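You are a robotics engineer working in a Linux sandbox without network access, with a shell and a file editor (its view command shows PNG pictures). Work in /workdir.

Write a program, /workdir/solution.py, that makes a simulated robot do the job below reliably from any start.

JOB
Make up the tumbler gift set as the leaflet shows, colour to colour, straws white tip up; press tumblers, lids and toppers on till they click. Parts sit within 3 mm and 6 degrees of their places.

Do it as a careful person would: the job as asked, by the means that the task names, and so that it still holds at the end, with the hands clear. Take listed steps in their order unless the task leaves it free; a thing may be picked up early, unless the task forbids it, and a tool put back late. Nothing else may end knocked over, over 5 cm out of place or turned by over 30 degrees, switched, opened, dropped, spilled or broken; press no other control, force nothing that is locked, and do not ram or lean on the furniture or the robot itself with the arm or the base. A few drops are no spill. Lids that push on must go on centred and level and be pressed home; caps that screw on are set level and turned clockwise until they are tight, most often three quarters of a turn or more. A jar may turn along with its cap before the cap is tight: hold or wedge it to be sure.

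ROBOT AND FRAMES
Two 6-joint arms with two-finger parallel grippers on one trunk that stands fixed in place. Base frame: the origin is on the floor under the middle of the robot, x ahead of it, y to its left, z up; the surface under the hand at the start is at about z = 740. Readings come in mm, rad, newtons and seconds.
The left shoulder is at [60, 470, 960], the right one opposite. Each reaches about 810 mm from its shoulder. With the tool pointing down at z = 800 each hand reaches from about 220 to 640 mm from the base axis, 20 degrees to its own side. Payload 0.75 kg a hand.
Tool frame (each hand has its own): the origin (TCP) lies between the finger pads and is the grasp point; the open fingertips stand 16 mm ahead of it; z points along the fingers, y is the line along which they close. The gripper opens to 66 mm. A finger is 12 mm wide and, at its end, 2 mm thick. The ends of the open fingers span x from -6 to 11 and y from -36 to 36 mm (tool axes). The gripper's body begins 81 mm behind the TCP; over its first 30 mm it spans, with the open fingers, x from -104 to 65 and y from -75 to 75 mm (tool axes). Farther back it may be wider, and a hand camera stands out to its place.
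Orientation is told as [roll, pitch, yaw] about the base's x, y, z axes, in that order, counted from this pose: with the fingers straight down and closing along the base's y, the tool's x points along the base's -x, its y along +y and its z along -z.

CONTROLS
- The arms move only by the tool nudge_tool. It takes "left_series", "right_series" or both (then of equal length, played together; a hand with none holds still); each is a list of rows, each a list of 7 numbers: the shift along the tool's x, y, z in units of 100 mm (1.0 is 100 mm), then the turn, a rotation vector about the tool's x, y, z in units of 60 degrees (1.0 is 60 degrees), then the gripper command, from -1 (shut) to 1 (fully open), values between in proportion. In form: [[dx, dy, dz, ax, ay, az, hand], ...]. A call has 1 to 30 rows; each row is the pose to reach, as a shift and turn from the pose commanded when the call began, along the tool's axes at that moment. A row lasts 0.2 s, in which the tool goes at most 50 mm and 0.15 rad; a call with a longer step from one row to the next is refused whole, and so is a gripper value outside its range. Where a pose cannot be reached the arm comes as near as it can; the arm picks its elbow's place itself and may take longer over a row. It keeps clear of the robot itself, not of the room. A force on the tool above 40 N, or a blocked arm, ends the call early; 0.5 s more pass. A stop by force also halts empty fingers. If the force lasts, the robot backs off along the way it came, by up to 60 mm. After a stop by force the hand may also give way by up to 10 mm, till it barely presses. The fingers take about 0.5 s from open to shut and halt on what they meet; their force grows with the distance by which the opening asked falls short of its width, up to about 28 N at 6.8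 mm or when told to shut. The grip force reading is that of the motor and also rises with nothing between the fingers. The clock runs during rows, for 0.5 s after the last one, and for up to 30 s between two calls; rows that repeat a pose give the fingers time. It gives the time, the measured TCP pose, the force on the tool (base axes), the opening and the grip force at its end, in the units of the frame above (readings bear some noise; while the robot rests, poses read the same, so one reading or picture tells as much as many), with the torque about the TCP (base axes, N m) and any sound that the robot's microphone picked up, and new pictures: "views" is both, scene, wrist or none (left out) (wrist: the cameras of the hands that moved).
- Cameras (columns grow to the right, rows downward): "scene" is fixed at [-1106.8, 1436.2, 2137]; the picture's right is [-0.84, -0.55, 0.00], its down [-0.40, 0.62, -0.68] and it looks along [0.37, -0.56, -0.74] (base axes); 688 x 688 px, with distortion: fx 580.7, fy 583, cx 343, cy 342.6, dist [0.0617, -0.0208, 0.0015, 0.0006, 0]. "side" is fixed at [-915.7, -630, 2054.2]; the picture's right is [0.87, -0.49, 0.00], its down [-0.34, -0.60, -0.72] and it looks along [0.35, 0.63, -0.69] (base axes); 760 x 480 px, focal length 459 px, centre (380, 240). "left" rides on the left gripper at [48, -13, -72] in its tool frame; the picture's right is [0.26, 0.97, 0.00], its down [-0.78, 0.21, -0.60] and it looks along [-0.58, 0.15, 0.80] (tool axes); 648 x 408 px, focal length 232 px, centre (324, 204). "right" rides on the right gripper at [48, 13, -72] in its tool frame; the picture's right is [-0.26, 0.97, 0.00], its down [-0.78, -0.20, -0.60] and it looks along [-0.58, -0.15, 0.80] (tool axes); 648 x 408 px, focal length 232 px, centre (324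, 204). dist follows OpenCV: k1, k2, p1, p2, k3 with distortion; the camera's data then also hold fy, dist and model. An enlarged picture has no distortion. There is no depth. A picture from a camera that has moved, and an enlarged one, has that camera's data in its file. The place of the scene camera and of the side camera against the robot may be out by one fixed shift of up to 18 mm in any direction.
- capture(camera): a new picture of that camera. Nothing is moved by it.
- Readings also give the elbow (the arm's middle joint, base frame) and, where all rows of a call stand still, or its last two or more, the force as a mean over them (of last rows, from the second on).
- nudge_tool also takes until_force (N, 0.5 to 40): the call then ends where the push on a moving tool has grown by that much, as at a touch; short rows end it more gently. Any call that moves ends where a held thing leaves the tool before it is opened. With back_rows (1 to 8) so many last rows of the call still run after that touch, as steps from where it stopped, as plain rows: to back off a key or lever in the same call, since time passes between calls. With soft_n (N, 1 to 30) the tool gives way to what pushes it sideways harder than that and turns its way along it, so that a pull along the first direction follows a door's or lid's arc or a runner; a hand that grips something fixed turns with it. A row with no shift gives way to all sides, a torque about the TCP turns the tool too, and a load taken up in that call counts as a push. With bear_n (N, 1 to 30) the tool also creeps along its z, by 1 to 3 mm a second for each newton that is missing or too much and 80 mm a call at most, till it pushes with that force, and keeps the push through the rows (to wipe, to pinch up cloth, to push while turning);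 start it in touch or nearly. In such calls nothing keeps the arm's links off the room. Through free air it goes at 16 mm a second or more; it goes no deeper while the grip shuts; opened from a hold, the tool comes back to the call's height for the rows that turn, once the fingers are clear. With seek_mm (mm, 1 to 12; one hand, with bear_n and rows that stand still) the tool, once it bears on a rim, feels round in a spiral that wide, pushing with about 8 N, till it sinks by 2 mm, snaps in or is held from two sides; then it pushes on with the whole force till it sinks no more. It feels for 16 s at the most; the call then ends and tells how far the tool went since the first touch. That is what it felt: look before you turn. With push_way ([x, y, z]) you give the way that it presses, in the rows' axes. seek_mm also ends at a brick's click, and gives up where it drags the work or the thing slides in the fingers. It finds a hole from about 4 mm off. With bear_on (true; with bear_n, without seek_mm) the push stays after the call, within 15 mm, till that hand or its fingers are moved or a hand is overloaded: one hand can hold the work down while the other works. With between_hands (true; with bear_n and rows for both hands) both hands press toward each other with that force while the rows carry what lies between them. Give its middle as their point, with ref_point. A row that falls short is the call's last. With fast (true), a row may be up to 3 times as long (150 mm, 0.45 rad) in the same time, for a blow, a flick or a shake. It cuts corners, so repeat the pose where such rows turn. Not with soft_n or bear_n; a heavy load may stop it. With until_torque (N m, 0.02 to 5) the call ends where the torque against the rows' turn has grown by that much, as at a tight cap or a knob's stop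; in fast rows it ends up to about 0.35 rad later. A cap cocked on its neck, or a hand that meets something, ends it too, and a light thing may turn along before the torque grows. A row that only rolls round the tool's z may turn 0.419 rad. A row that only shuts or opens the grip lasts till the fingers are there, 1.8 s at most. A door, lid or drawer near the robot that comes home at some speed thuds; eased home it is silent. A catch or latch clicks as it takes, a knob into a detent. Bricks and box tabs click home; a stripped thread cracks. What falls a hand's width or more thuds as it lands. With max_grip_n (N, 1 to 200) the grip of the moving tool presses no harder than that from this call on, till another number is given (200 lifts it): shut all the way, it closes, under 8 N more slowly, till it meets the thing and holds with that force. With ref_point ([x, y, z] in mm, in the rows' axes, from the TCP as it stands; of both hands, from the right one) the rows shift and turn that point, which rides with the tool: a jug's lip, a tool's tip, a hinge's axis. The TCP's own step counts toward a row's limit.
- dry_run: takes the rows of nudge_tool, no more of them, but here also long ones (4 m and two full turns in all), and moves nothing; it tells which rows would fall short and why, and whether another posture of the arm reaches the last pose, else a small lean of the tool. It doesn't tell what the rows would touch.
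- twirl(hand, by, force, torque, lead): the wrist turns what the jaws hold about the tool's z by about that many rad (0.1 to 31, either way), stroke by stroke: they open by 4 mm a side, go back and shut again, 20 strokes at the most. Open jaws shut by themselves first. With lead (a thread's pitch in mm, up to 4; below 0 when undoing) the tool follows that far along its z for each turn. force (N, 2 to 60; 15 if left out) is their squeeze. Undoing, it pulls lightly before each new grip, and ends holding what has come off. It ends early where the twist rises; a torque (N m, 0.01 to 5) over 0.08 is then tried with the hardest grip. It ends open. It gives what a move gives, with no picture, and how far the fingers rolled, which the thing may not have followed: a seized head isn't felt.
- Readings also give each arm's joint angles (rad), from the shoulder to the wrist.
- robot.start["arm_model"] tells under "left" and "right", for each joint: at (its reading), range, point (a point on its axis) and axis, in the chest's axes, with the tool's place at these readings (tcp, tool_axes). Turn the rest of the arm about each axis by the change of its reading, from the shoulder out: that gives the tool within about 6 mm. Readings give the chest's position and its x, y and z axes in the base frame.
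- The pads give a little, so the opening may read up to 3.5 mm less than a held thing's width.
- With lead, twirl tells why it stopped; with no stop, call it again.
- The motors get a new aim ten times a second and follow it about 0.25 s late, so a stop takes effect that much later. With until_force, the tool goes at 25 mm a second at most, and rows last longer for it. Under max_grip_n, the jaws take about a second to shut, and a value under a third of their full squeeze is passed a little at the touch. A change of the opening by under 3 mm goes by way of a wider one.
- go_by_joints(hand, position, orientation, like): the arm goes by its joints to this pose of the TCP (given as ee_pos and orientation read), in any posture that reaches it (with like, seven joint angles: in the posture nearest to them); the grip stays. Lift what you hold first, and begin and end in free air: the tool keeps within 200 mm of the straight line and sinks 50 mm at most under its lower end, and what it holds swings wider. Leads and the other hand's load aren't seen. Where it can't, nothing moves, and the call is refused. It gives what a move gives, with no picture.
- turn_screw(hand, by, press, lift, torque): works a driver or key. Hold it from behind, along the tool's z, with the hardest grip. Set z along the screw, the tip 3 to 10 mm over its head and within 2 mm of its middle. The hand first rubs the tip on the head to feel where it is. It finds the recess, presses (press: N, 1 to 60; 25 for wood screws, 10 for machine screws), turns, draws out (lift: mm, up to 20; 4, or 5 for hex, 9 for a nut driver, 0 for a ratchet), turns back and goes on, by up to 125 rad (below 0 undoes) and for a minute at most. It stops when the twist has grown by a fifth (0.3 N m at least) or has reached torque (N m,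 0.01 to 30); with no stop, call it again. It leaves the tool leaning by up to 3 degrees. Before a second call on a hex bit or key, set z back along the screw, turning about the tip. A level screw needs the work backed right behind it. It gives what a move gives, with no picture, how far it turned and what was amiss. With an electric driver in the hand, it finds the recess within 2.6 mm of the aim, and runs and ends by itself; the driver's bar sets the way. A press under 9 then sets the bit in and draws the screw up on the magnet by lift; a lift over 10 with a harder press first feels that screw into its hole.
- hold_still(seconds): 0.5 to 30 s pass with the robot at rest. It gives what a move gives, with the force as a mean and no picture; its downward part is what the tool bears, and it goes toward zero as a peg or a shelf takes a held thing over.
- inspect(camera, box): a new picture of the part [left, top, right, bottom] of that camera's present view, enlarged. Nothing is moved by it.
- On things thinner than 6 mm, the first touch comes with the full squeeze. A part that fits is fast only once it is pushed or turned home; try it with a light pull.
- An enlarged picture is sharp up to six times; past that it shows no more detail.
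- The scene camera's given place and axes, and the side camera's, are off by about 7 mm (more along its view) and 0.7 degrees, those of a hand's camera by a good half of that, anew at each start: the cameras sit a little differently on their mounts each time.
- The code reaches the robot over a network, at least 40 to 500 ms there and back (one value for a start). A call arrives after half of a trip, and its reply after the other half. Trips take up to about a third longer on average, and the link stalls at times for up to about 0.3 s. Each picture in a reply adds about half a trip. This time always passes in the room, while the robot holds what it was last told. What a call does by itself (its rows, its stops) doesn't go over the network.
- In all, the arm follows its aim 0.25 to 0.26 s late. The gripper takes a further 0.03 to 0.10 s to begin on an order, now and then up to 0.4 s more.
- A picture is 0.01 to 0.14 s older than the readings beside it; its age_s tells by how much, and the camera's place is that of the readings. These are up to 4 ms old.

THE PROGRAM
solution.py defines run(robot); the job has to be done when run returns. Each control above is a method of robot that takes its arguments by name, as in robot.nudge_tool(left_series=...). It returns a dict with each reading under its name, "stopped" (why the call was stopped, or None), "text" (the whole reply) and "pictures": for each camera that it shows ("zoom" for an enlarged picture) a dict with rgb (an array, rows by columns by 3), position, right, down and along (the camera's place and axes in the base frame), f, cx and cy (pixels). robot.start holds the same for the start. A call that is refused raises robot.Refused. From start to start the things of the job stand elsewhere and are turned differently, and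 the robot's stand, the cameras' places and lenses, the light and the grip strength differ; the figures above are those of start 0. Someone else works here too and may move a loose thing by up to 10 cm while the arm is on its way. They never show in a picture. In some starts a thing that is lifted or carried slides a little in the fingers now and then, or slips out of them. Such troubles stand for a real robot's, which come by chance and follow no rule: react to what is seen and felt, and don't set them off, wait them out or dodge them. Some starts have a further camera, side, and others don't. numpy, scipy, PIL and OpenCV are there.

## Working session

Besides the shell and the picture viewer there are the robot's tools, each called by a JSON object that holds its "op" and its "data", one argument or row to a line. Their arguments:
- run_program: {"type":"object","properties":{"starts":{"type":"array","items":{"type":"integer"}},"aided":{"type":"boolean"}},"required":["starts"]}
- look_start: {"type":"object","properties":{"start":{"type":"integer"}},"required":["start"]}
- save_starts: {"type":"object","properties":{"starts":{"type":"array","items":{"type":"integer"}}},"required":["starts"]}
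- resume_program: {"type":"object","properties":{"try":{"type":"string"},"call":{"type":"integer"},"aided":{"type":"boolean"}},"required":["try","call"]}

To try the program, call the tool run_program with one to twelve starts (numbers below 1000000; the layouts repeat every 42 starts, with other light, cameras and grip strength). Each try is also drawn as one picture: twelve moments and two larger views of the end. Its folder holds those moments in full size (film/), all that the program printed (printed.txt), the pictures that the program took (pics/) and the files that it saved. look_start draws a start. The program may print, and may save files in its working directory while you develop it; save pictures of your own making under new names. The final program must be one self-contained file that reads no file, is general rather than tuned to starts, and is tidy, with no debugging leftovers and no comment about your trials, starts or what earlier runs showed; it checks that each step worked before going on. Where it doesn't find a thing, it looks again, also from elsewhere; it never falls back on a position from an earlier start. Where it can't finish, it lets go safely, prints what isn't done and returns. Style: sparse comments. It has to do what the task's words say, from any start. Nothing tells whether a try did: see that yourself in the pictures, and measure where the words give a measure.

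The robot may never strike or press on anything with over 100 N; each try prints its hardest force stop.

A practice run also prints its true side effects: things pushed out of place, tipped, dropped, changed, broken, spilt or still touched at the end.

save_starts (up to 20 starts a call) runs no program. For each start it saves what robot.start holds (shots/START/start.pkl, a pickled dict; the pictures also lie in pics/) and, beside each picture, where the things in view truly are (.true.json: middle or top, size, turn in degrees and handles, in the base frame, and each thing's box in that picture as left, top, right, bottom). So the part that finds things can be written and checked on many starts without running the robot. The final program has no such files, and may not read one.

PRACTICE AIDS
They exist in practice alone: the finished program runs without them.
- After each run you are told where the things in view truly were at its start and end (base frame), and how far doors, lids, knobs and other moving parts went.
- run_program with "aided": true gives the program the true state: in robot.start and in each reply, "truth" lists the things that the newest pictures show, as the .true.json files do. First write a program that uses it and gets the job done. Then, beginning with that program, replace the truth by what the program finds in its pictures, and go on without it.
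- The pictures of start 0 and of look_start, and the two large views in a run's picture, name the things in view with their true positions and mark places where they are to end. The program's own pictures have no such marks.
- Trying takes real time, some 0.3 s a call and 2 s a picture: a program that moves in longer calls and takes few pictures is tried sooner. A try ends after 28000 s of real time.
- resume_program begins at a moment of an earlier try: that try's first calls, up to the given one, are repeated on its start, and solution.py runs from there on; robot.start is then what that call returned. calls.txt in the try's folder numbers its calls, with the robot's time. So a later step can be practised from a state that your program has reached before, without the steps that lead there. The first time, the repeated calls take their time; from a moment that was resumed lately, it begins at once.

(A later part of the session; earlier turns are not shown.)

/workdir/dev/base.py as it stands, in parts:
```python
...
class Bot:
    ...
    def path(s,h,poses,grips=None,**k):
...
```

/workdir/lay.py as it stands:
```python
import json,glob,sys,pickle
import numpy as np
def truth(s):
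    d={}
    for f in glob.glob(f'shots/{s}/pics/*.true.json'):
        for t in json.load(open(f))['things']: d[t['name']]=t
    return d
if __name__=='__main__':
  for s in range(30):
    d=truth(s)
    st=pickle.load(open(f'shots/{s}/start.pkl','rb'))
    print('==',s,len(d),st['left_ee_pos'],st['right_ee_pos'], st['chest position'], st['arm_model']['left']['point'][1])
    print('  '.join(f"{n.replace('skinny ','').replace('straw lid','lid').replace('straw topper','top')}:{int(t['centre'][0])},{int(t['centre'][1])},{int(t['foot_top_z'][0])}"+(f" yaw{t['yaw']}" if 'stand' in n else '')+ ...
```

View /workdir/pics/m.png

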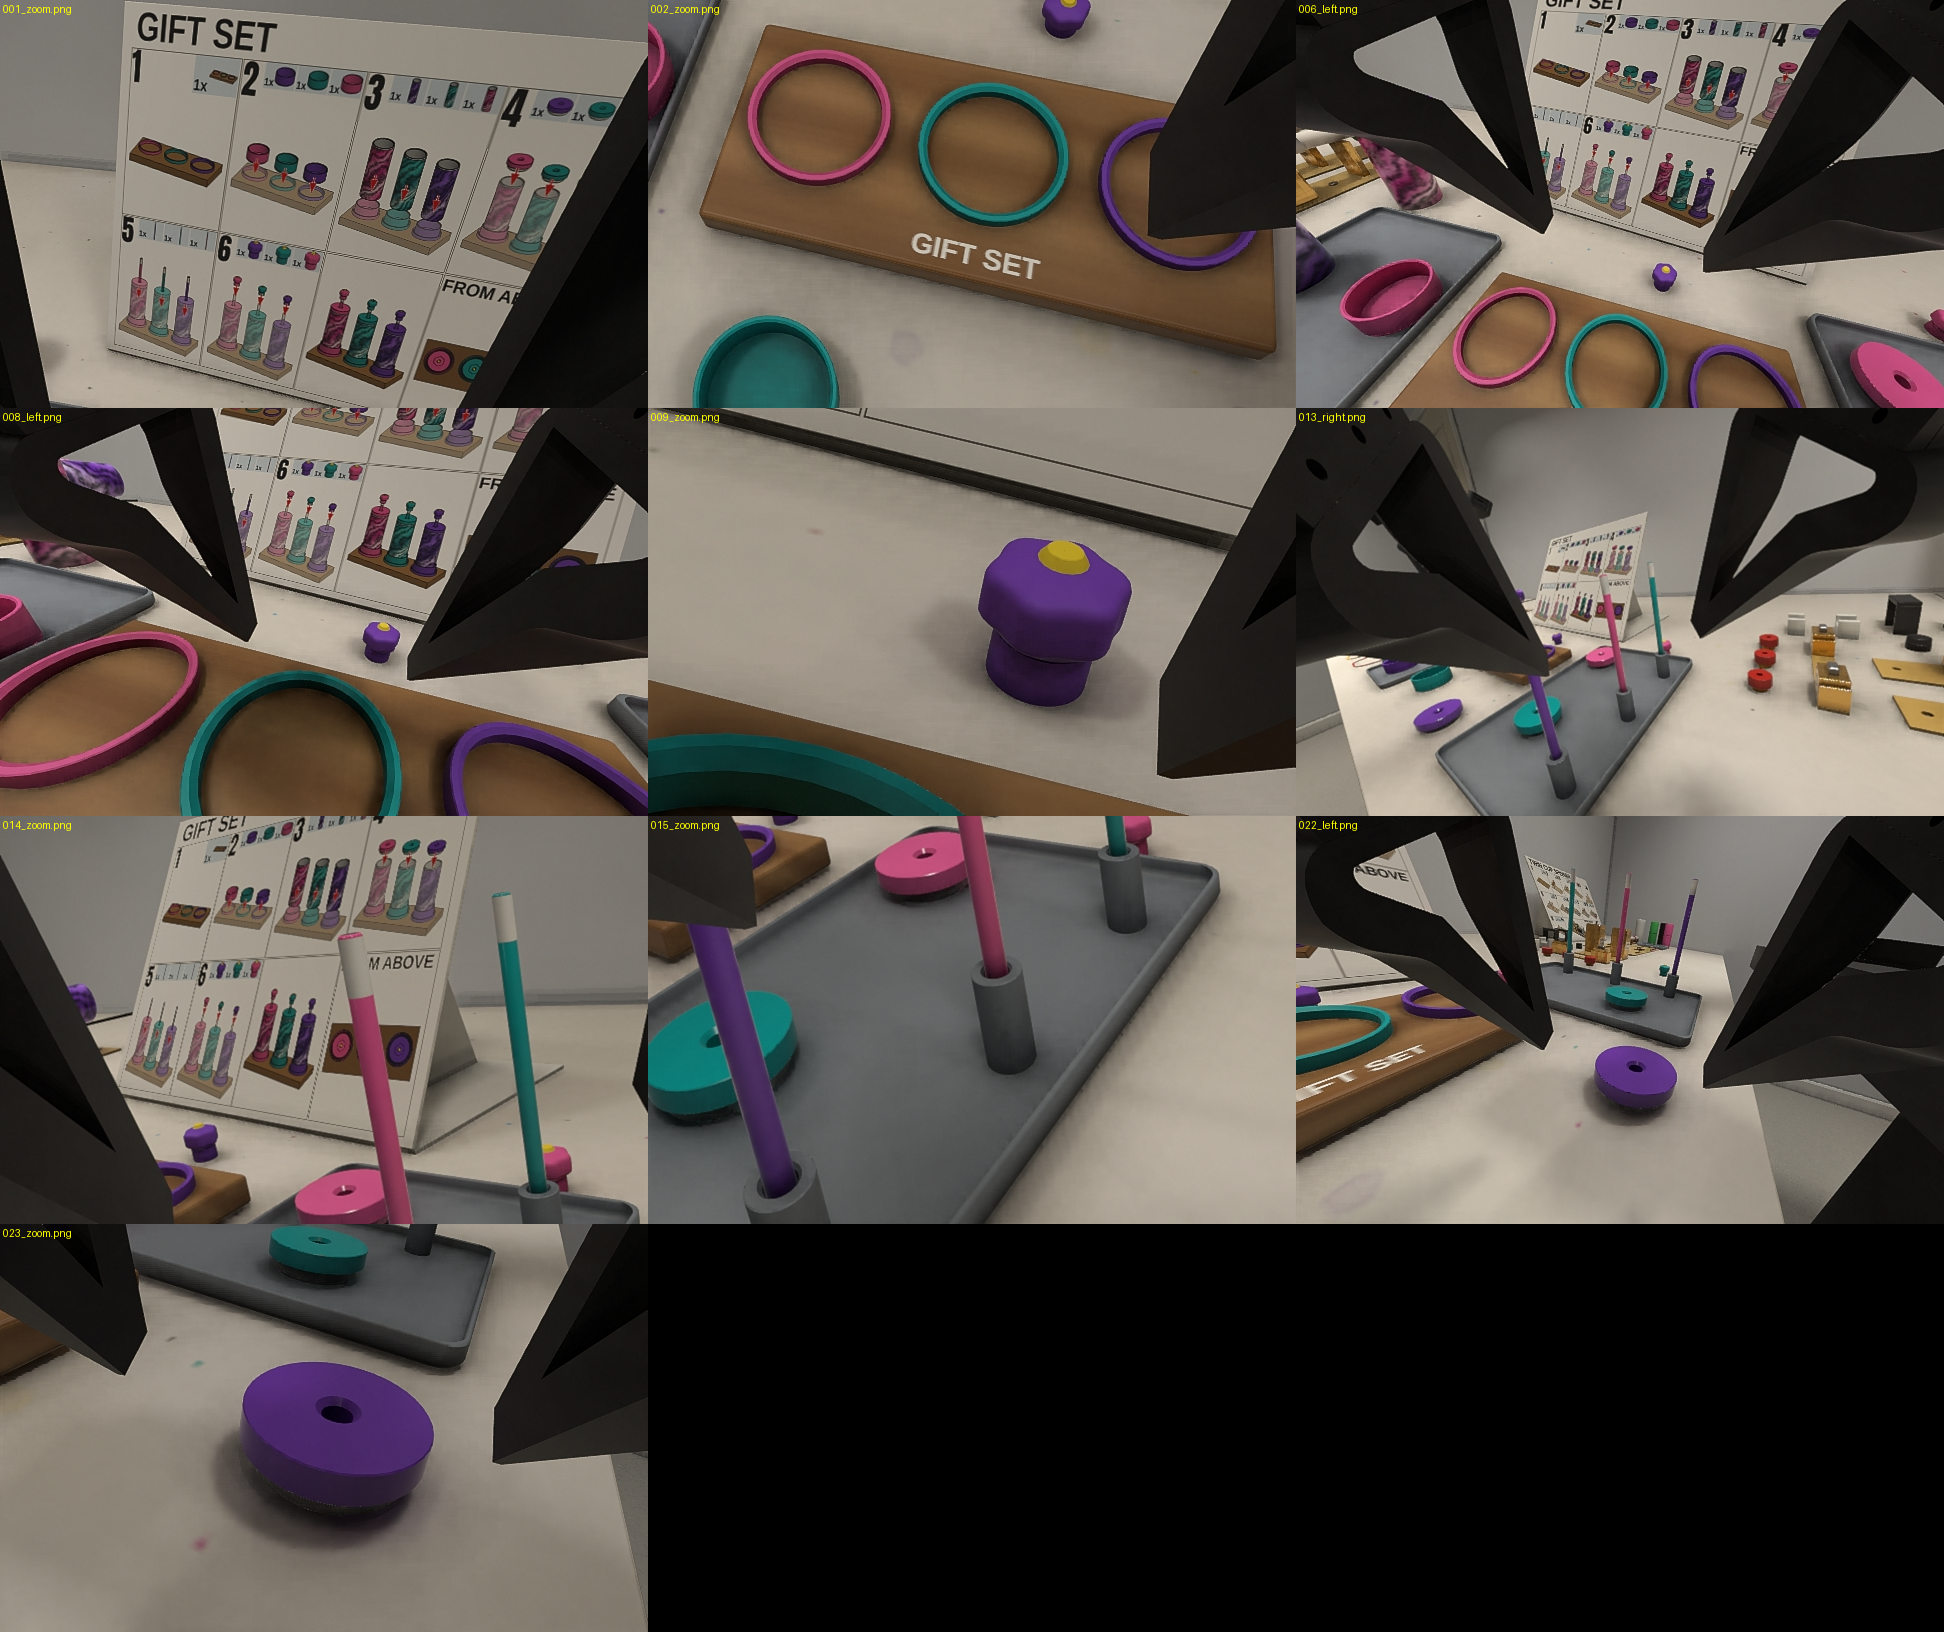

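```bash
cd /workdir; cat > dev/ov0.py <<'E'
import sys; sys.path.insert(0,'/workdir')
from lay import truth
import pickle,numpy as np,cv2
def proj(c,P):
    d=np.array(P)-c['position']; z=d@c['along']; return np.stack([c['cx']+c['f']*(d@c['right'])/z,c['cy']+c['f']*(d@c['down'])/z],-1)
a=np.linspace(0,2*np.pi,40); U=np.stack([np.cos(a),np.sin(a),0*a],1)
out=[]
for s in (0,3,4,8,11,14):
    st=pickle.load(open(f'shots/{s}/start.pkl','rb')); T=truth(s); row=[]
    for h in('left','right'):
        c=st['pictures'][h]; im=c['rgb'].copy()
        for n,t in T.items():
            C=np.array([*t['centre'][:2],t['foot_top_z'][1]])
            if 'stand' in n:
                y=np.radians(t['yaw']); ex=np.array([np.cos(y),np.sin(y),0]); ey=np.array([-np.sin(y),np.cos(y),0])
                cs=[C+ex*k*80+ey*10+35*U for k in(-1,0,1)]+[np.array([C+ex*130*i+ey*55*j-[0,0,8] for i,j in((1,1),(1,-1),(-1,-1),(-1,1))])]
            else: cs=[C+U*t['size'][0]/2]
            for P in cs:
                if ((P-c['position'])@c['along']).min()>30: cv2.polylines(im,[np.round(proj(c,P)*16).astype(np.int32)],True,(255,255,0),1,cv2.LINE_AA,4)
        row.append(im[::-1,::-1])
    out.append(np.hstack(row))
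cv2.imwrite('pics/m.png',np.vstack([np.hstack([out[i],out[i+1]])[:, :1944] for i in (0,2,4)])[...,::-1])
E
python3 dev/ov0.py
```

```text
(no output)
```

View /workdir/pics/m.png

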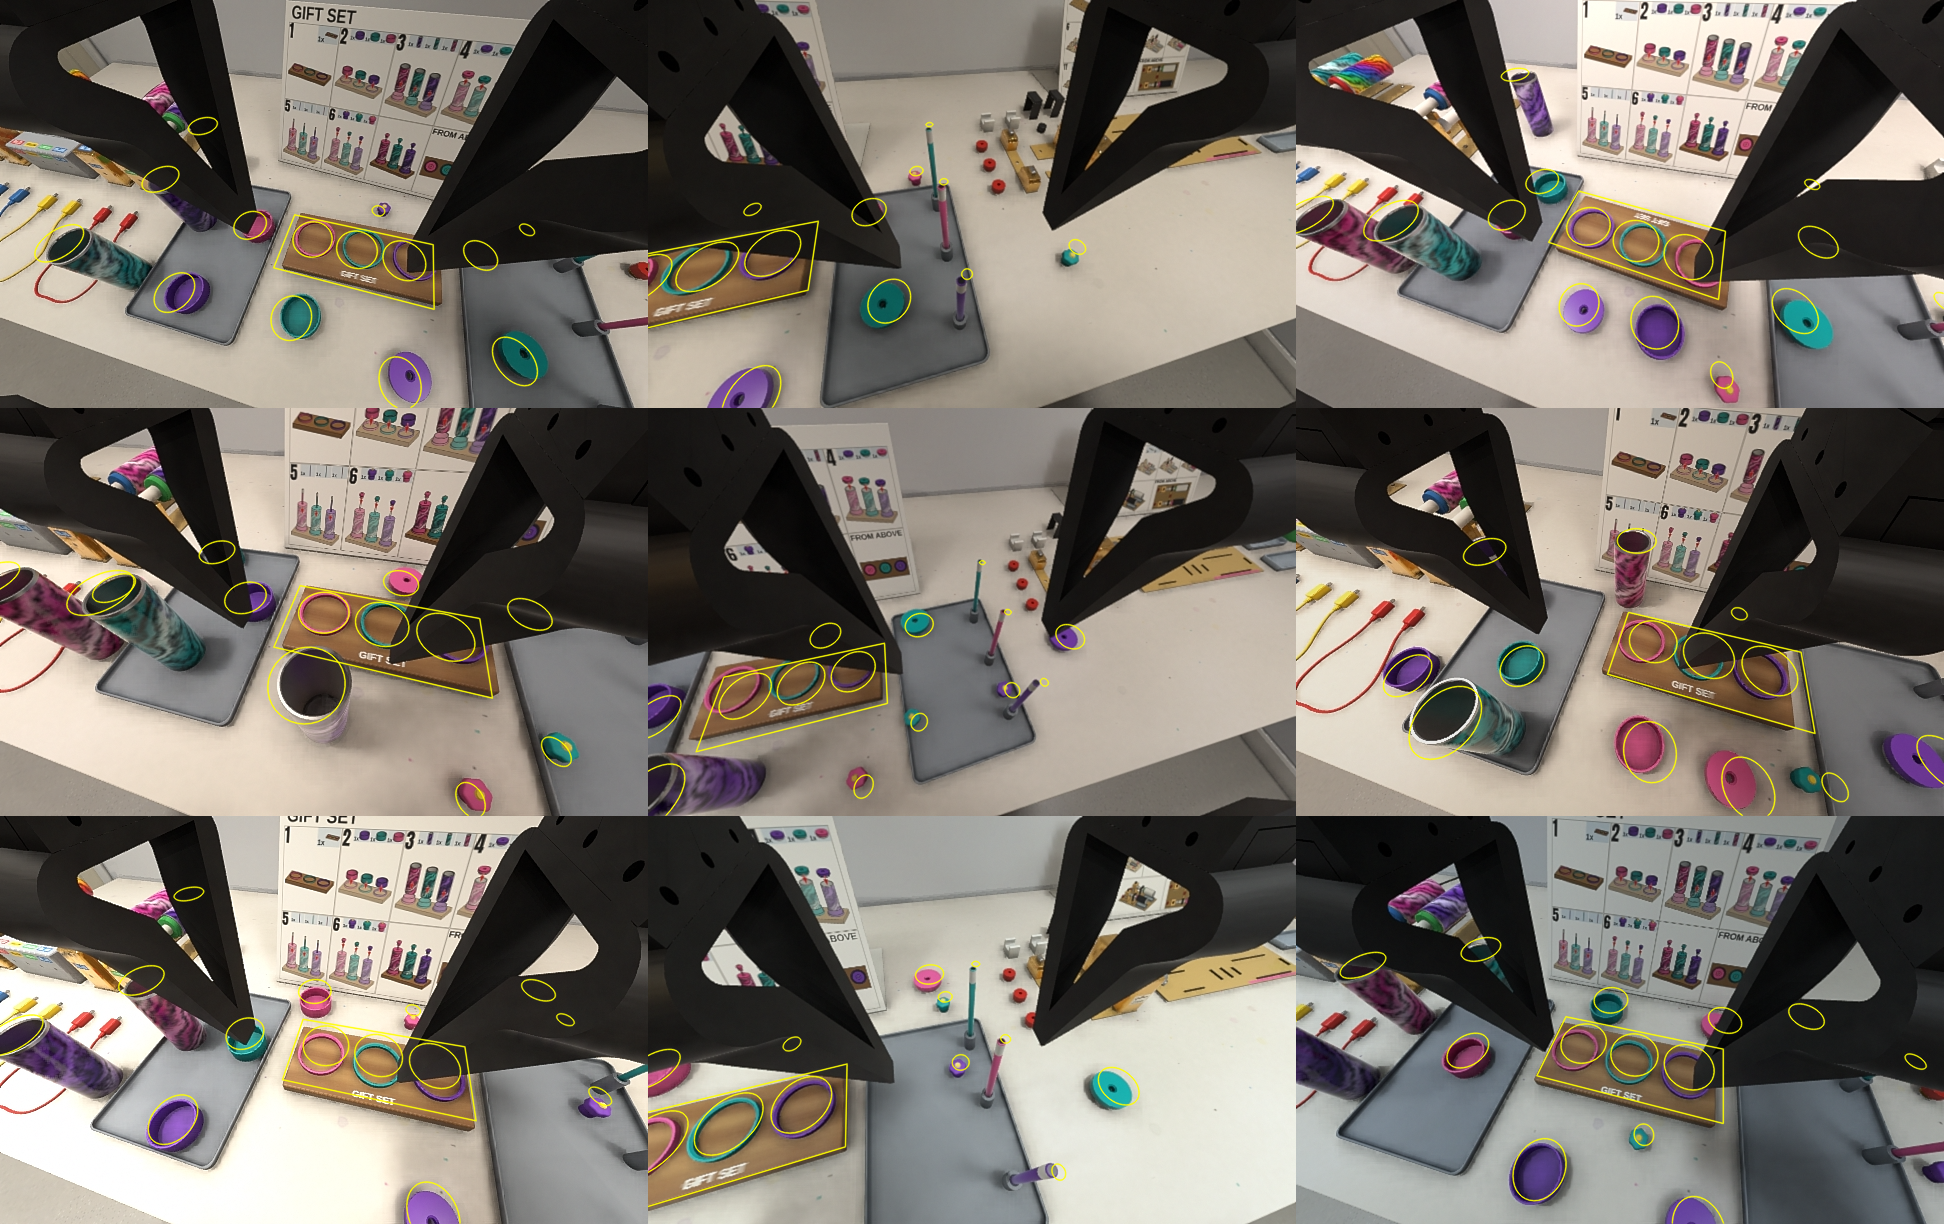

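```bash
cd /workdir; cat > dev/base.py <<'E'
import numpy as np, pickle, time, os
from scipy.spatial.transform import Rotation as Rot
R0=np.diag([-1.,1.,-1.])
def rv(v): return Rot.from_rotvec(v).as_matrix()
def lg(R): return Rot.from_matrix(R).as_rotvec()
def ori2R(o): return Rot.from_euler('xyz',o).as_matrix()@R0
def R2ori(R): return Rot.from_matrix(R@R0).as_euler('xyz')
def toolR(yaw,tilt,roll=0.):
    return rv([0,0,np.radians(yaw)])@rv([0,-np.radians(tilt),0])@R0@rv([0,0,np.radians(roll)])
def Rz(a): c,s=np.cos(a),np.sin(a); return np.array([[c,-s,0],[s,c,0],[0,0,1.]])
def Ry(a): c,s=np.cos(a),np.sin(a); return np.array([[c,0,s],[0,1.,0],[-s,0,c]])
L1,L2,L3,A1=np.hypot(300,59.55),300.,199.8,np.arctan2(59.55,300)
SH={'left':np.array([60,470,960.]),'right':np.array([60,-470,960.])}
SG={'left':-1,'right':1}
LO=np.array([-3.054,-1.815,0.035,-3.054,-1.833,-3.054]); HI=np.array([3.054,1.2217,3.107,3.054,2.199,3.054])
def fk(h,q,full=False):
    s=SG[h]; A=Rz(s*q[0]); e=SH[h]+A@Ry(q[1]+A1)@[0,0,L1]; B=A@Ry(q[1]+q[2]); w=e+B[:,2]*L2
    C=B@Rz(s*q[3]); D=C@Ry(q[4]); R=D@Rz(s*q[5]); p=w+R[:,2]*L3
    if not full: return p,R
    ax=np.array([[0,0,s],A[:,1],A[:,1],s*B[:,2],C[:,1],s*D[:,2]]); pt=np.array([SH[h],SH[h],e,w,w,w])
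    return p,R,np.vstack([np.cross(ax,p-pt).T,ax.T]),e,w
def ik(h,p,R,near):
    s=SG[h]; d=p-R[:,2]*L3-SH[h]; r=np.hypot(d[0],d[1]); D=np.hypot(r,d[2])
    if D>L1+L2-.5: return None
    q0=s*np.arctan2(d[1],d[0]); b=np.arctan2(r,d[2])
    q1=b-np.arccos((L1**2+D*D-L2**2)/(2*L1*D))-A1; f=b+np.arccos((L2**2+D*D-L1**2)/(2*L2*D))
    M=(Rz(s*q0)@Ry(f)).T@R; best=None
    for k in(1,-1):
        q=np.array([q0,q1,f-q1,s*np.arctan2(k*M[1,2],k*M[0,2]),k*np.arccos(np.clip(M[2,2],-1,1)),s*np.arctan2(k*M[2,1],-k*M[2,0])])
        if (q>=LO).all() and (q<=HI).all() and (best is None or np.abs(q-near).sum()<np.abs(best-near).sum()): best=q
    return best
def qread(o,h): return np.array(o[h+'_joint angles'],float)[[0,1,3,4,5,6]]
class Bot:
    def __init__(s,robot):
        s.r=robot; s.last=robot.start; s.log=[('start',{},robot.start)]
        s.qc={h:s.q(h) for h in('left','right')}
        s.grip={'left':1.,'right':1.}
    def pose(s,h): return np.array(s.last[h+'_ee_pos'],float),ori2R(s.last[h+'_orientation'])
    def q(s,h): return qread(s.last,h)
    def call(s,name,**k):
        t=time.time(); o=getattr(s.r,name)(**k); s.log.append((name,k,o)); o['wall']=time.time()-t
        if 'left_ee_pos' in o: s.last=o
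        return o
    def rows(s,h,qs,**k):
        p0,Ra=fk(h,s.qc[h]); rows=[]
        for q in qs:
            p,R=fk(h,q)
            rows.append([*map(float,Ra.T@(p-p0)/100),*map(float,lg(Ra.T@R)/np.radians(60)),float(s.grip[h])])
        o=s.call('nudge_tool',**{h+'_series':rows},**k)
        s.qc[h]=np.array(qs[-1]); o['qc']=dict(s.qc)
        if o['stopped'] or 'out of reach' in o['text']: print('STOP',o['stopped'],[l for l in o['text'].split('\n') if 'reach' in l]); s.qc[h]=s.q(h)
        return o
    def goq(s,h,q,hold=0,grip=None,**k):
        if grip is not None: s.grip[h]=grip
        q0=s.qc[h]; n=1
        while 1:
            qs=[q0+(q-q0)*i/n for i in range(n+1)]; F=[fk(h,a) for a in qs]
            if np.abs(q-q0).max()/n<.2 and all(np.linalg.norm(a[0]-b[0])<40 and np.linalg.norm(lg(a[1].T@b[1]))<.13 for a,b in zip(F,F[1:])): break
            n+=1
        qs=qs[1:]+[q]*hold
        while len(qs)>30: s.rows(h,qs[:20]); qs=qs[20:]
        return s.rows(h,qs,**k)
    def go(s,h,p,R,**k):
        q=ik(h,np.array(p,float),R,s.qc[h]); assert q is not None
        return s.goq(h,q,**k)
    def absq(s,h,q):
        p,R=fk(h,q); o=s.call('go_by_joints',hand=h,position=[*map(float,p)],orientation=[*map(float,R2ori(R))],like=[*map(float,np.insert(q,2,0))])
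        s.qc[h]=np.array(q); o['qc']=dict(s.qc); return o
    def show(s,h,tag=''):
        p,R=s.pose(h); c,Rc=fk(h,s.qc[h]); o=s.last
        print(tag,'t',o['time_s'],'p',p,'err',np.round(p-c,1),'dq',np.round(1000*(s.q(h)-s.qc[h])),'F',o[h+'_wrist_force'],'gap',o[h+'_finger_gap'],o[h+'_gripper_force'],'q',s.q(h))
    def zoomc(s,h,c,P,half=54):
        d=np.array(P)-c['position']; z=d@c['along']; u=c['cx']+c['f']*(d@c['right'])/z; v=c['cy']+c['f']*(d@c['down'])/z
        hv=half*408/648; u=np.clip(u,half,648-half); v=np.clip(v,hv,408-hv)
        return s.call('inspect',camera=h,box=[int(u-half),int(v-hv),int(u+half),int(v+hv)])
    def truth(s):
        T={}
        for n,k,o in s.log:
            for t in o.get('truth') or []: T[t['name']]=t
        return T
    def save(s): pickle.dump(s.log,open('log.pkl','wb'))
E
cat > dev/t1.py <<'E'
from base import *
L=pickle.load(open('/workdir/runs/003_start0/log.pkl','rb'))
for n,k,o in L:
    if 'left_ee_pos' in o:
      for h in('left','right'):
        q=qread(o,h); p,R=fk(h,q); print(h,np.round(p-o[h+'_ee_pos'],2),np.round(1000*lg(R@ori2R(o[h+'_orientation']).T),1),np.round(1000*(ik(h,np.array(o[h+'_ee_pos']),ori2R(o[h+'_orientation']),q)-q),1))
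for s in range(6):
  o=pickle.load(open(f'/workdir/shots/{s}/start.pkl','rb'))
  for h in('left','right'):
    m=o['arm_model'][h]; p,R=fk(h,np.array(m['at'])[[0,1,3,4,5,6]]); c=o['pictures'][h]; R=ori2R(o[h+'_orientation'])
    print(np.round(p-[0,0,960]-m['tcp'],2),np.round(R.T@(c['position']-o[h+'_ee_pos']),1),np.round(R.T@c['along'],3),np.round(R.T@c['right'],3),c['f'],c['cx'],c['cy'],c.get('dist'),c['rgb'].shape)
E
cd dev; python3 t1.py
```

```text
left [-0.1  -0.32 -0.11] [ 0.1  2.1 -2.1] [-0.1 -1.6  1.7 -1.3 -1.8  1.9]
right [-0.57  0.49  0.05] [0.4 0.8 1.7] [-1.3 -0.2  0.5 -0.9 -0.5  0.5]
left [-0.01  0.15  0.02] [ 0.1 -0.2  0. ] [ 0.2  0.4 -0.5  0.3  0.3 -0. ]
right [-0.68  0.43 -0.65] [0.  1.6 1.8] [-1.3 -0.6 -1.3 -1.3  0.9  0.6]
left [-0.09 -0.26  0.26] [ 2.1 -0.3 -3.2] [-0.8  0.2  0.7  0.7 -1.4  2.7]
right [-0.58  0.43 -0.65] [0.  1.6 1.8] [-1.1 -0.8 -1.  -1.2  0.8  0.8]
left [ 0.35  0.24 -0.46] [1.2 0.1 0.1] [ 0.5 -1.4  0.5  0.9  0.1  0.1]
right [-0.58  0.53 -0.65] [0.  1.6 1.8] [-1.2 -1.1 -0.6 -1.3  0.7  0.6]
left [ 0.12  0.48 -0.2 ] [-0.4  0.7  1. ] [ 1.4  0.3 -1.1 -0.8  0.6  0.6]
right [ 0.39 -0.05  0.77] [ 0.3 -0.8 -0.1] [ 1.   0.3  2.1 -0.4 -1.7  1.2]
left [-0.06 -0.35 -0.23] [ 0.3  1.1 -1.1] [-0.5 -1.4  1.4 -0.4 -1.   0.6]
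right [ 0.03 -0.2  -0.38] [-1.8  0.1  0.5] [ 0.2 -0.9  0.   6.2 -0.  -4.8]
left [-0.34  0.13 -0.07] [ 1.1  0.6 -0.1] [-0.5  0.3 -0.8  0.5 -0.7 -0.5]
right [0.28 0.57 0.61] [ 0.3 -1.6  2.1] [-0.5  0.2  1.8 -3.2 -0.7  4.9]
left [ 0.11  0.17 -0.2 ] [-0.2  1.  -1.1] [ 0.8 -0.5  0.1 -0.8 -0.2  2.1]
right [ 0.09 -0.43 -0.2 ] [-1.9  1.3 -0.1] [ 1.2 -0.6  0.2  0.2 -1.8  1.1]
left [-0.31  0.27 -0.23] [ 0.   0.8 -0.1] [ 0.3  0.4 -1.4 -1.1  0.1  1.2]
right [-0.02 -0.15  0.11] [-1.1 -0.8 -0.2] [-0.8  0.2  0.2  1.6 -0.6 -0.9]
left [ 0.01  0.24 -0.01] [ 0.7  0.5 -2.6] [ 1.2 -0.1  0.6  4.4 -2.3 -1.2]
right [-0.02 -0.25 -0.19] [-2.1 -0.5 -0.2] [-0.9 -0.1 -0.4  2.1 -0.6 -1. ]
left [ 0.14  0.68 -0.07] [ 1.2  0.3 -1.3] [ 1.7  0.4 -0.3  0.2 -1.5  2.7]
right [ 0.01 -0.13 -0.44] [-0.7  0.6  0.2] [ 0.4 -0.2 -1.2 -0.1  0.4  0.6]
[-0.02 -0.02 -0.07] [ 49.1 -13.7 -71.8] [-0.575  0.152  0.804] [ 0.256  0.967 -0.   ] 231.7 324.0 204.0 None (408, 648, 3)
[-0.13  0.01  0.  ] [ 48.5  13.3 -72.7] [-0.577 -0.153  0.802] [-0.256  0.967  0.   ] 231.7 324.0 204.0 None (408, 648, 3)
[-0.02  0.08  0.01] [ 48.1 -11.5 -71.9] [-0.577  0.153  0.802] [ 0.256  0.967 -0.001] 231.7 324.0 204.0 None (408, 648, 3)
[-0.06 -0.03 -0.02] [ 47.8  12.3 -72.6] [-0.577 -0.152  0.803] [-0.256  0.967 -0.001] 231.7 324.0 204.0 None (408, 648, 3)
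[-0.1  -0.03 -0.05] [ 46.9 -12.2 -71.6] [-0.577  0.153  0.802] [0.257 0.967 0.   ] 231.7 324.0 204.0 None (408, 648, 3)
[-0.03 -0.01 -0.08] [ 48.   12.2 -72.7] [-0.577 -0.152  0.803] [-0.256  0.967 -0.   ] 231.7 324.0 204.0 None (408, 648, 3)
[-0.11 -0.04 -0.11] [ 48.8 -11.7 -72.1] [-0.577  0.151  0.803] [0.255 0.967 0.002] 231.7 324.0 204.0 None (408, 648, 3)
[-0.1  -0.03 -0.04] [ 47.8  12.7 -72.5] [-0.576 -0.154  0.803] [-0.258  0.966  0.001] 231.7 324.0 204.0 None (408, 648, 3)
[-0.06  0.03 -0.04] [ 47.8 -13.7 -71.8] [-0.576  0.151  0.803] [0.257 0.966 0.003] 231.7 324.0 204.0 None (408, 648, 3)
[-0.01  0.02 -0.02] [ 48.6  12.6 -72.5] [-0.575 -0.154  0.803] [-0.256  0.967  0.003] 231.7 324.0 204.0 None (408, 648, 3)
[-0.12 -0.01 -0.09] [ 49.4 -13.6 -71.6] [-0.578  0.153  0.802] [0.256 0.967 0.   ] 231.7 324.0 204.0 None (408, 648, 3)
[-0.05  0.05 -0.04] [ 48.4  13.2 -72.6] [-0.577 -0.154  0.802] [-0.257  0.966  0.001] 231.7 324.0 204.0 None (408, 648, 3)
```

```bash
cd /workdir; cat > dev/e2.py <<'E'
def lookq(h,T,rng,near):
    while 1:
        d=T-SH[h]; yaw0=np.degrees(np.arctan2(d[1],d[0]))
        R=toolR(yaw0+rng.uniform(-35,35),rng.uniform(-5,50),rng.uniform(-30,30))
        dirt=np.array([-.2+rng.uniform(-.15,.15),rng.uniform(-.3,.3),1]); dirt/=np.linalg.norm(dirt)
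        cam=T-R@dirt*rng.uniform(200,380); p=cam-R@[48,0,-72]
        if p[2]<935 or cam[2]<945 or p[0]>560 or p[0]<200: continue
        q=ik(h,p,R,near)
        if q is not None and q[4]>.3 and q[2]>.5 and abs(q[3])<1.3: return q
def run(robot):
    b=Bot(robot); rng=np.random.default_rng(1)
    try:
        T=np.array(b.truth()['gift stand']['centre'])
        park={h:ik(h,SH[h]+[280,0,80],toolR(0,0),b.q(h)) for h in SH}
        for h in SH:
            b.call('hold_still',seconds=1); b.absq(h,park[h]); b.show(h,'park')
        for h in SH:
            for i in range(22):
                b.goq(h,lookq(h,T,rng,b.qc[h]),hold=2,views='wrist'); b.show(h)
            q=lookq(h,T,rng,b.qc[h]); b.goq(h,q,hold=2,views='wrist')
            for d in (10,20,30,20,10,0,-10,-20,-30,0):
                b.goq(h,q+d/1000,hold=2,views='wrist'); b.show(h,d)
            for i in range(3):
                b.call('hold_still',seconds=3); b.show(h,'still')
            b.call('capture',camera=h)
            b.goq(h,park[h])
    finally: b.save()
E
cat dev/base.py dev/e2.py > solution.py
```

```text
(no output)
```

{"op": "run_program", "data": {
  "starts": [3,8],
  "aided": true
}}

```text
start 3: the program ran to its end; ended at 178 s after 80 calls; force stops 0; side effects: none; picture: runs/004_start3/film.png
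truly, at the start (base frame, mm): gift stand middle [463.0, 118.0, 755.0], turned 85.0 degrees; pink boot middle [447.0, 339.0, 757.0], turned -104.0 degrees; pink straw middle [435.0, -226.0, 826.0], turned -90.0 degrees; teal boot middle [530.0, 314.0, 757.0], turned -90.0 degrees; teal straw middle [530.0, -226.0, 826.0], turned -90.0 degrees; purple boot middle [349.0, 72.0, 753.0], turned -97.0 degrees; purple straw middle [340.0, -226.0, 826.0], turned -90.0 degrees; pink skinny tumbler middle [340.0, 498.0, 805.0], turned -13.0 degrees; pink straw lid middle [522.0, -153.0, 753.0], turned 2.0 degrees; pink straw topper middle [314.0, -10.0, 752.0], turned 80.0 degrees; teal skinny tumbler middle [358.0, 385.0, 809.0], turned 96.0 degrees; teal straw lid middle [408.0, -102.0, 753.0], turned -106.0 degrees; teal straw topper middle [465.0, -289.0, 752.0], turned 41.0 degrees; purple skinny tumbler middle [708.0, 429.0, 805.0], turned 39.0 degrees; purple straw lid middle [346.0, 174.0, 749.0], turned 127.0 degrees; purple straw topper middle [642.0, -167.0, 752.0], turned 82.0 degrees
truly, at the end (base frame, mm): gift stand middle [463.0, 118.0, 755.0], turned 85.0 degrees; pink boot middle [447.0, 339.0, 757.0], turned -104.0 degrees; pink straw middle [435.0, -226.0, 826.0], turned -90.0 degrees; teal boot middle [530.0, 314.0, 757.0], turned -90.0 degrees; teal straw middle [530.0, -226.0, 826.0], turned -90.0 degrees; purple boot middle [349.0, 72.0, 753.0], turned -97.0 degrees; purple straw middle [340.0, -226.0, 826.0], turned -90.0 degrees; pink skinny tumbler middle [340.0, 498.0, 805.0], turned -13.0 degrees; pink straw lid middle [522.0, -153.0, 753.0], turned 2.0 degrees; pink straw topper middle [314.0, -10.0, 752.0], turned 80.0 degrees; teal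 skinny tumbler middle [358.0, 385.0, 809.0], turned 96.0 degrees; teal straw lid middle [408.0, -102.0, 753.0], turned -106.0 degrees; teal straw topper middle [465.0, -289.0, 752.0], turned 41.0 degrees; purple skinny tumbler middle [708.0, 429.0, 805.0], turned 39.0 degrees; purple straw lid middle [346.0, 174.0, 749.0], turned 127.0 degrees; purple straw topper middle [642.0, -167.0, 752.0], turned 82.0 degrees
  1.534 -0.632  0.929  0.948]
 t 146.2 p [477.3 -60.  948.4] err [ -2.7  -5.  -12.8] dq [-2.  7. 18. -2.  4. -3.] F [-7.7, -7.2, -0.7] gap 65.9 0.2 q [ 0.726  0.511  1.293  0.201  0.852 -0.796]
 t 148.4 p [390.6  24.1 986. ] err [ -1.2  -2.4 -12.3] dq [ -2.  -1.  38.   4. -11.  -7.] F [-12.2, -18.0, -6.0] gap 65.9 0.1 q [0.967 0.794 0.597 0.042 1.532 0.164]
10 t 151.7 p [462.6 -15.3 929.2] err [  1.5  -2.2 -16.4] dq [ -1.  27.   0. -10.   1.   1.] F [7.6, 7.9, 1.2] gap 65.9 0.1 q [ 0.833  0.648  1.1    0.052  0.965 -0.52 ]
20 t 152.9 p [454.  -14.1 923.8] err [  1.6  -3.  -11.2] dq [-4. 17.  2. -2.  2. -6.] F [4.1, 3.4, 2.1] gap 65.9 0.1 q [ 0.84   0.648  1.112  0.07   0.976 -0.517]
30 t 154.1 p [445.6 -12.9 918.2] err [ 2.1 -3.5 -6.4] dq [-6. 10.  1. -3.  4. -7.] F [1.2, 0.6, 3.3] gap 65.9 0.0 q [ 0.848  0.651  1.121  0.079  0.988 -0.508]
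20 t 155.4 p [447.8 -12.3 918.6] err [ -4.6  -1.2 -16.4] dq [ 4. 20. 12.  1.  0.  3.] F [-0.7, 0.1, -0.3] gap 65.9 0.1 q [ 0.848  0.651  1.122  0.073  0.974 -0.508]
10 t 156.6 p [456.  -16.5 921.3] err [ -5.1  -3.4 -24.3] dq [ 2. 30. 15. -1.  8.  1.] F [-4.3, -2.7, -4.3] gap 65.9 0.1 q [ 0.836  0.651  1.115  0.061  0.972 -0.52 ]
0 t 157.8 p [464.9 -18.3 926.8] err [ -4.7  -3.  -29.6] dq [ 2. 35. 20.  4. -1. -1.] F [0.0, 0.1, -4.8] gap 65.9 0.0 q [ 0.826  0.646  1.11   0.056  0.953 -0.532]
-10 t 159.1 p [472.7 -20.2 936.7] err [ -5.3  -2.4 -30.7] dq [ 3. 40. 14. -0.  9.  2.] F [-0.4, 0.6, -5.6] gap 65.9 0.1 q [ 0.817  0.641  1.094  0.042  0.953 -0.539]
-20 t 160.3 p [480.7 -22.7 947.5] err [ -5.5  -2.2 -31. ] dq [ 2. 34. 24.  5.  3. -2.] F [0.7, 1.0, -5.5] gap 65.9 0.1 q [ 0.806  0.625  1.094  0.037  0.937 -0.553]
-30 t 161.6 p [489.7 -24.5 959.9] err [ -4.5  -1.  -29.9] dq [ 4. 37. 13.  2.  8. -3.] F [-0.3, 0.5, -5.7] gap 65.9 0.1 q [ 0.798  0.618  1.073  0.024  0.932 -0.564]
0 t 163.0 p [470.3 -18.  947.5] err [ 0.7 -2.7 -8.9] dq [-4.  9. 11. -3. -6. -5.] F [2.9, 3.5, 3.4] gap 65.9 0.1 q [ 0.82   0.62   1.101  0.049  0.948 -0.536]
still t 166.6 p [469.9 -18.2 946.4] err [  0.3  -2.9 -10. ] dq [-4.  9. 13. -3. -6. -5.] F [2.4, 2.5, 1.6] gap 65.9 0.1 q [ 0.82   0.62   1.103  0.049  0.948 -0.536]
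still t 170.2 p [469.5 -18.4 945.8] err [ -0.1  -3.1 -10.6] dq [-4.  9. 15. -3. -6. -5.] F [1.3, 1.0, 1.6] gap 65.9 0.0 q [ 0.82   0.62   1.105  0.049  0.948 -0.536]
still t 173.8 p [469.2 -18.6 945.1] err [ -0.4  -3.3 -11.3] dq [-2.  9. 15. -3. -6. -5.] F [2.1, 1.7, 1.2] gap 65.9 0.1 q [ 0.822  0.62   1.105  0.049  0.948 -0.536]

start 8: the program ran to its end; ended at 178 s after 80 calls; force stops 0; side effects: none; picture: runs/004_start8/film.png
truly, at the start (base frame, mm): gift stand middle [483.0, 95.0, 755.0], turned -92.0 degrees; pink boot middle [357.0, 154.0, 753.0], turned 133.0 degrees; pink straw middle [435.0, -226.0, 826.0], turned -90.0 degrees; teal boot middle [413.0, 345.0, 757.0], turned -134.0 degrees; teal straw middle [530.0, -226.0, 826.0], turned -90.0 degrees; purple boot middle [362.0, 496.0, 753.0], turned 170.0 degrees; purple straw middle [340.0, -226.0, 826.0], turned -90.0 degrees; pink skinny tumbler middle [590.0, 224.0, 805.0], turned -171.0 degrees; pink straw lid middle [351.0, 45.0, 749.0], turned 57.0 degrees; pink straw topper middle [630.0, -281.0, 752.0], turned 66.0 degrees; teal skinny tumbler middle [325.0, 324.0, 809.0], turned -77.0 degrees; teal straw lid middle [475.0, -367.0, 749.0], turned 10.0 degrees; teal straw topper middle [373.0, -40.0, 752.0], turned 146.0 degrees; purple skinny tumbler middle [516.0, 415.0, 809.0], turned -30.0 degrees; purple straw lid middle [428.0, -167.0, 753.0], turned 75.0 degrees; purple straw topper middle [581.0, 48.0, 752.0], turned 60.0 degrees
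truly, at the end (base frame, mm): gift stand middle [483.0, 95.0, 755.0], turned -92.0 degrees; pink boot middle [357.0, 154.0, 753.0], turned 133.0 degrees; pink straw middle [435.0, -226.0, 826.0], turned -90.0 degrees; teal boot middle [413.0, 345.0, 757.0], turned -134.0 degrees; teal straw middle [530.0, -226.0, 826.0], turned -90.0 degrees; purple boot middle [362.0, 496.0, 753.0], turned 170.0 degrees; purple straw middle [340.0, -226.0, 826.0], turned -90.0 degrees; pink skinny tumbler middle [590.0, 224.0, 805.0], turned -171.0 degrees; pink straw lid middle [351.0, 45.0, 749.0], turned 57.0 degrees; pink straw topper middle [630.0, -281.0, 752.0], turned 66.0 degrees; teal skinny tumbler middle [325.0, 324.0, 809.0], turned -77.0 degrees; teal straw lid middle [475.0, -367.0, 749.0], turned 10.0 degrees; teal straw topper middle [373.0, -40.0, 752.0], turned 146.0 degrees; purple skinny tumbler middle [516.0, 415.0, 809.0], turned -30.0 degrees; purple straw lid middle [428.0, -167.0, 753.0], turned 75.0 degrees; purple straw topper middle [581.0, 48.0, 752.0], turned 60.0 degrees
  -0.798]
 t 147.0 p [407.2   4.6 987. ] err [ -0.9  -1.9 -11.3] dq [ 0.  5. 25. -2. -7. -9.] F [-10.5, -15.0, -4.7] gap 66.1 0.1 q [0.927 0.744 0.688 0.037 1.489 0.161]
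 t 149.0 p [481.6 -39.4 933. ] err [ -2.4  -1.  -23.4] dq [ 2. 37.  1. -5.  8.  4.] F [11.3, 11.3, 1.1] gap 66.1 0.1 q [ 0.782  0.62   1.14   0.049  0.941 -0.531]
10 t 152.2 p [474.5 -93.4 929. ] err [  0.6  -2.9 -13.8] dq [ -2.  23.   2. -13.  -0.   1.] F [6.0, 3.0, -0.9] gap 66.1 0.0 q [ 0.557  0.475  1.515  0.784  0.796 -1.201]
20 t 153.4 p [465.4 -89.4 925.3] err [-0.2 -2.5 -9. ] dq [-2. 13.  4. -8. -1. -0.] F [2.1, 2.3, 2.5] gap 66.1 0.1 q [ 0.567  0.475  1.527  0.799  0.805 -1.192]
30 t 154.7 p [457.6 -87.  919.9] err [ 0.6 -3.4 -6. ] dq [ -3.   8.   1. -14.   3.  -3.] F [0.8, -0.2, 3.2] gap 66.1 0.1 q [ 0.576  0.48   1.534  0.803  0.819 -1.185]
20 t 156.0 p [459.9 -88.1 920. ] err [ -5.7  -1.2 -14.3] dq [ 3. 18. 11. -1.  7.  5.] F [-2.1, -0.5, 0.0] gap 66.1 0.1 q [ 0.572  0.48   1.534  0.806  0.813 -1.187]
10 t 157.2 p [467.  -92.  920.8] err [ -6.9  -1.5 -22. ] dq [  6.  28.  18. -10.   2.  12.] F [-0.9, -0.5, -4.0] gap 66.1 0.1 q [ 0.565  0.48   1.531  0.787  0.798 -1.19 ]
0 t 158.5 p [475.6 -95.8 926.3] err [ -6.6  -1.6 -25.2] dq [ 3. 33. 21.  2.  1.  2.] F [1.0, 1.5, -4.5] gap 66.1 0.1 q [ 0.552  0.475  1.524  0.789  0.787 -1.21 ]
-10 t 159.7 p [484.8 -99.6 935.4] err [ -5.5  -1.4 -25. ] dq [ 4. 34. 13. -9.  6. 12.] F [1.4, 1.0, -4.9] gap 66.1 0.1 q [ 0.543  0.466  1.506  0.768  0.782 -1.21 ]
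-20 t 161.0 p [ 492.7 -103.2  944.1] err [ -5.5  -0.8 -25.3] dq [ 3. 34. 18.  1.  4. -2.] F [0.9, 1.0, -4.1] gap 66.1 0.0 q [ 0.532  0.456  1.501  0.768  0.77  -1.234]
-30 t 162.3 p [ 501.7 -107.3  953. ] err [ -4.2  -0.5 -25.6] dq [ 1. 37. 11. -3.  8.  5.] F [1.6, 1.0, -5.1] gap 66.1 0.0 q [ 0.52   0.449  1.484  0.754  0.764 -1.237]
0 t 163.5 p [482.6 -95.3 945.8] err [ 0.4 -1.1 -5.7] dq [  1.   8.  -0. -12.  -2.   1.] F [0.6, 0.5, 3.0] gap 66.1 0.0 q [ 0.55   0.45   1.503  0.775  0.784 -1.211]
still t 167.2 p [482.4 -95.6 944.8] err [ 0.2 -1.4 -6.7] dq [  1.   8.   1. -12.  -2.   1.] F [-0.1, -0.1, 3.2] gap 66.1 0.1 q [ 0.55   0.45   1.504  0.775  0.784 -1.211]
still t 170.8 p [482.  -95.5 943.9] err [-0.2 -1.3 -7.6] dq [  1.  10.   3. -12.  -2.   2.] F [1.0, 0.1, 2.0] gap 66.1 0.1 q [ 0.55   0.452  1.506  0.775  0.784 -1.21 ]
still t 174.4 p [481.1 -94.7 944.1] err [-1.1 -0.5 -7.4] dq [ 1. 10.  3. -3. -1.  1.] F [-1.9, 0.5, 2.9] gap 66.1 0.1 q [ 0.55   0.452  1.506  0.784  0.785 -1.211]
```

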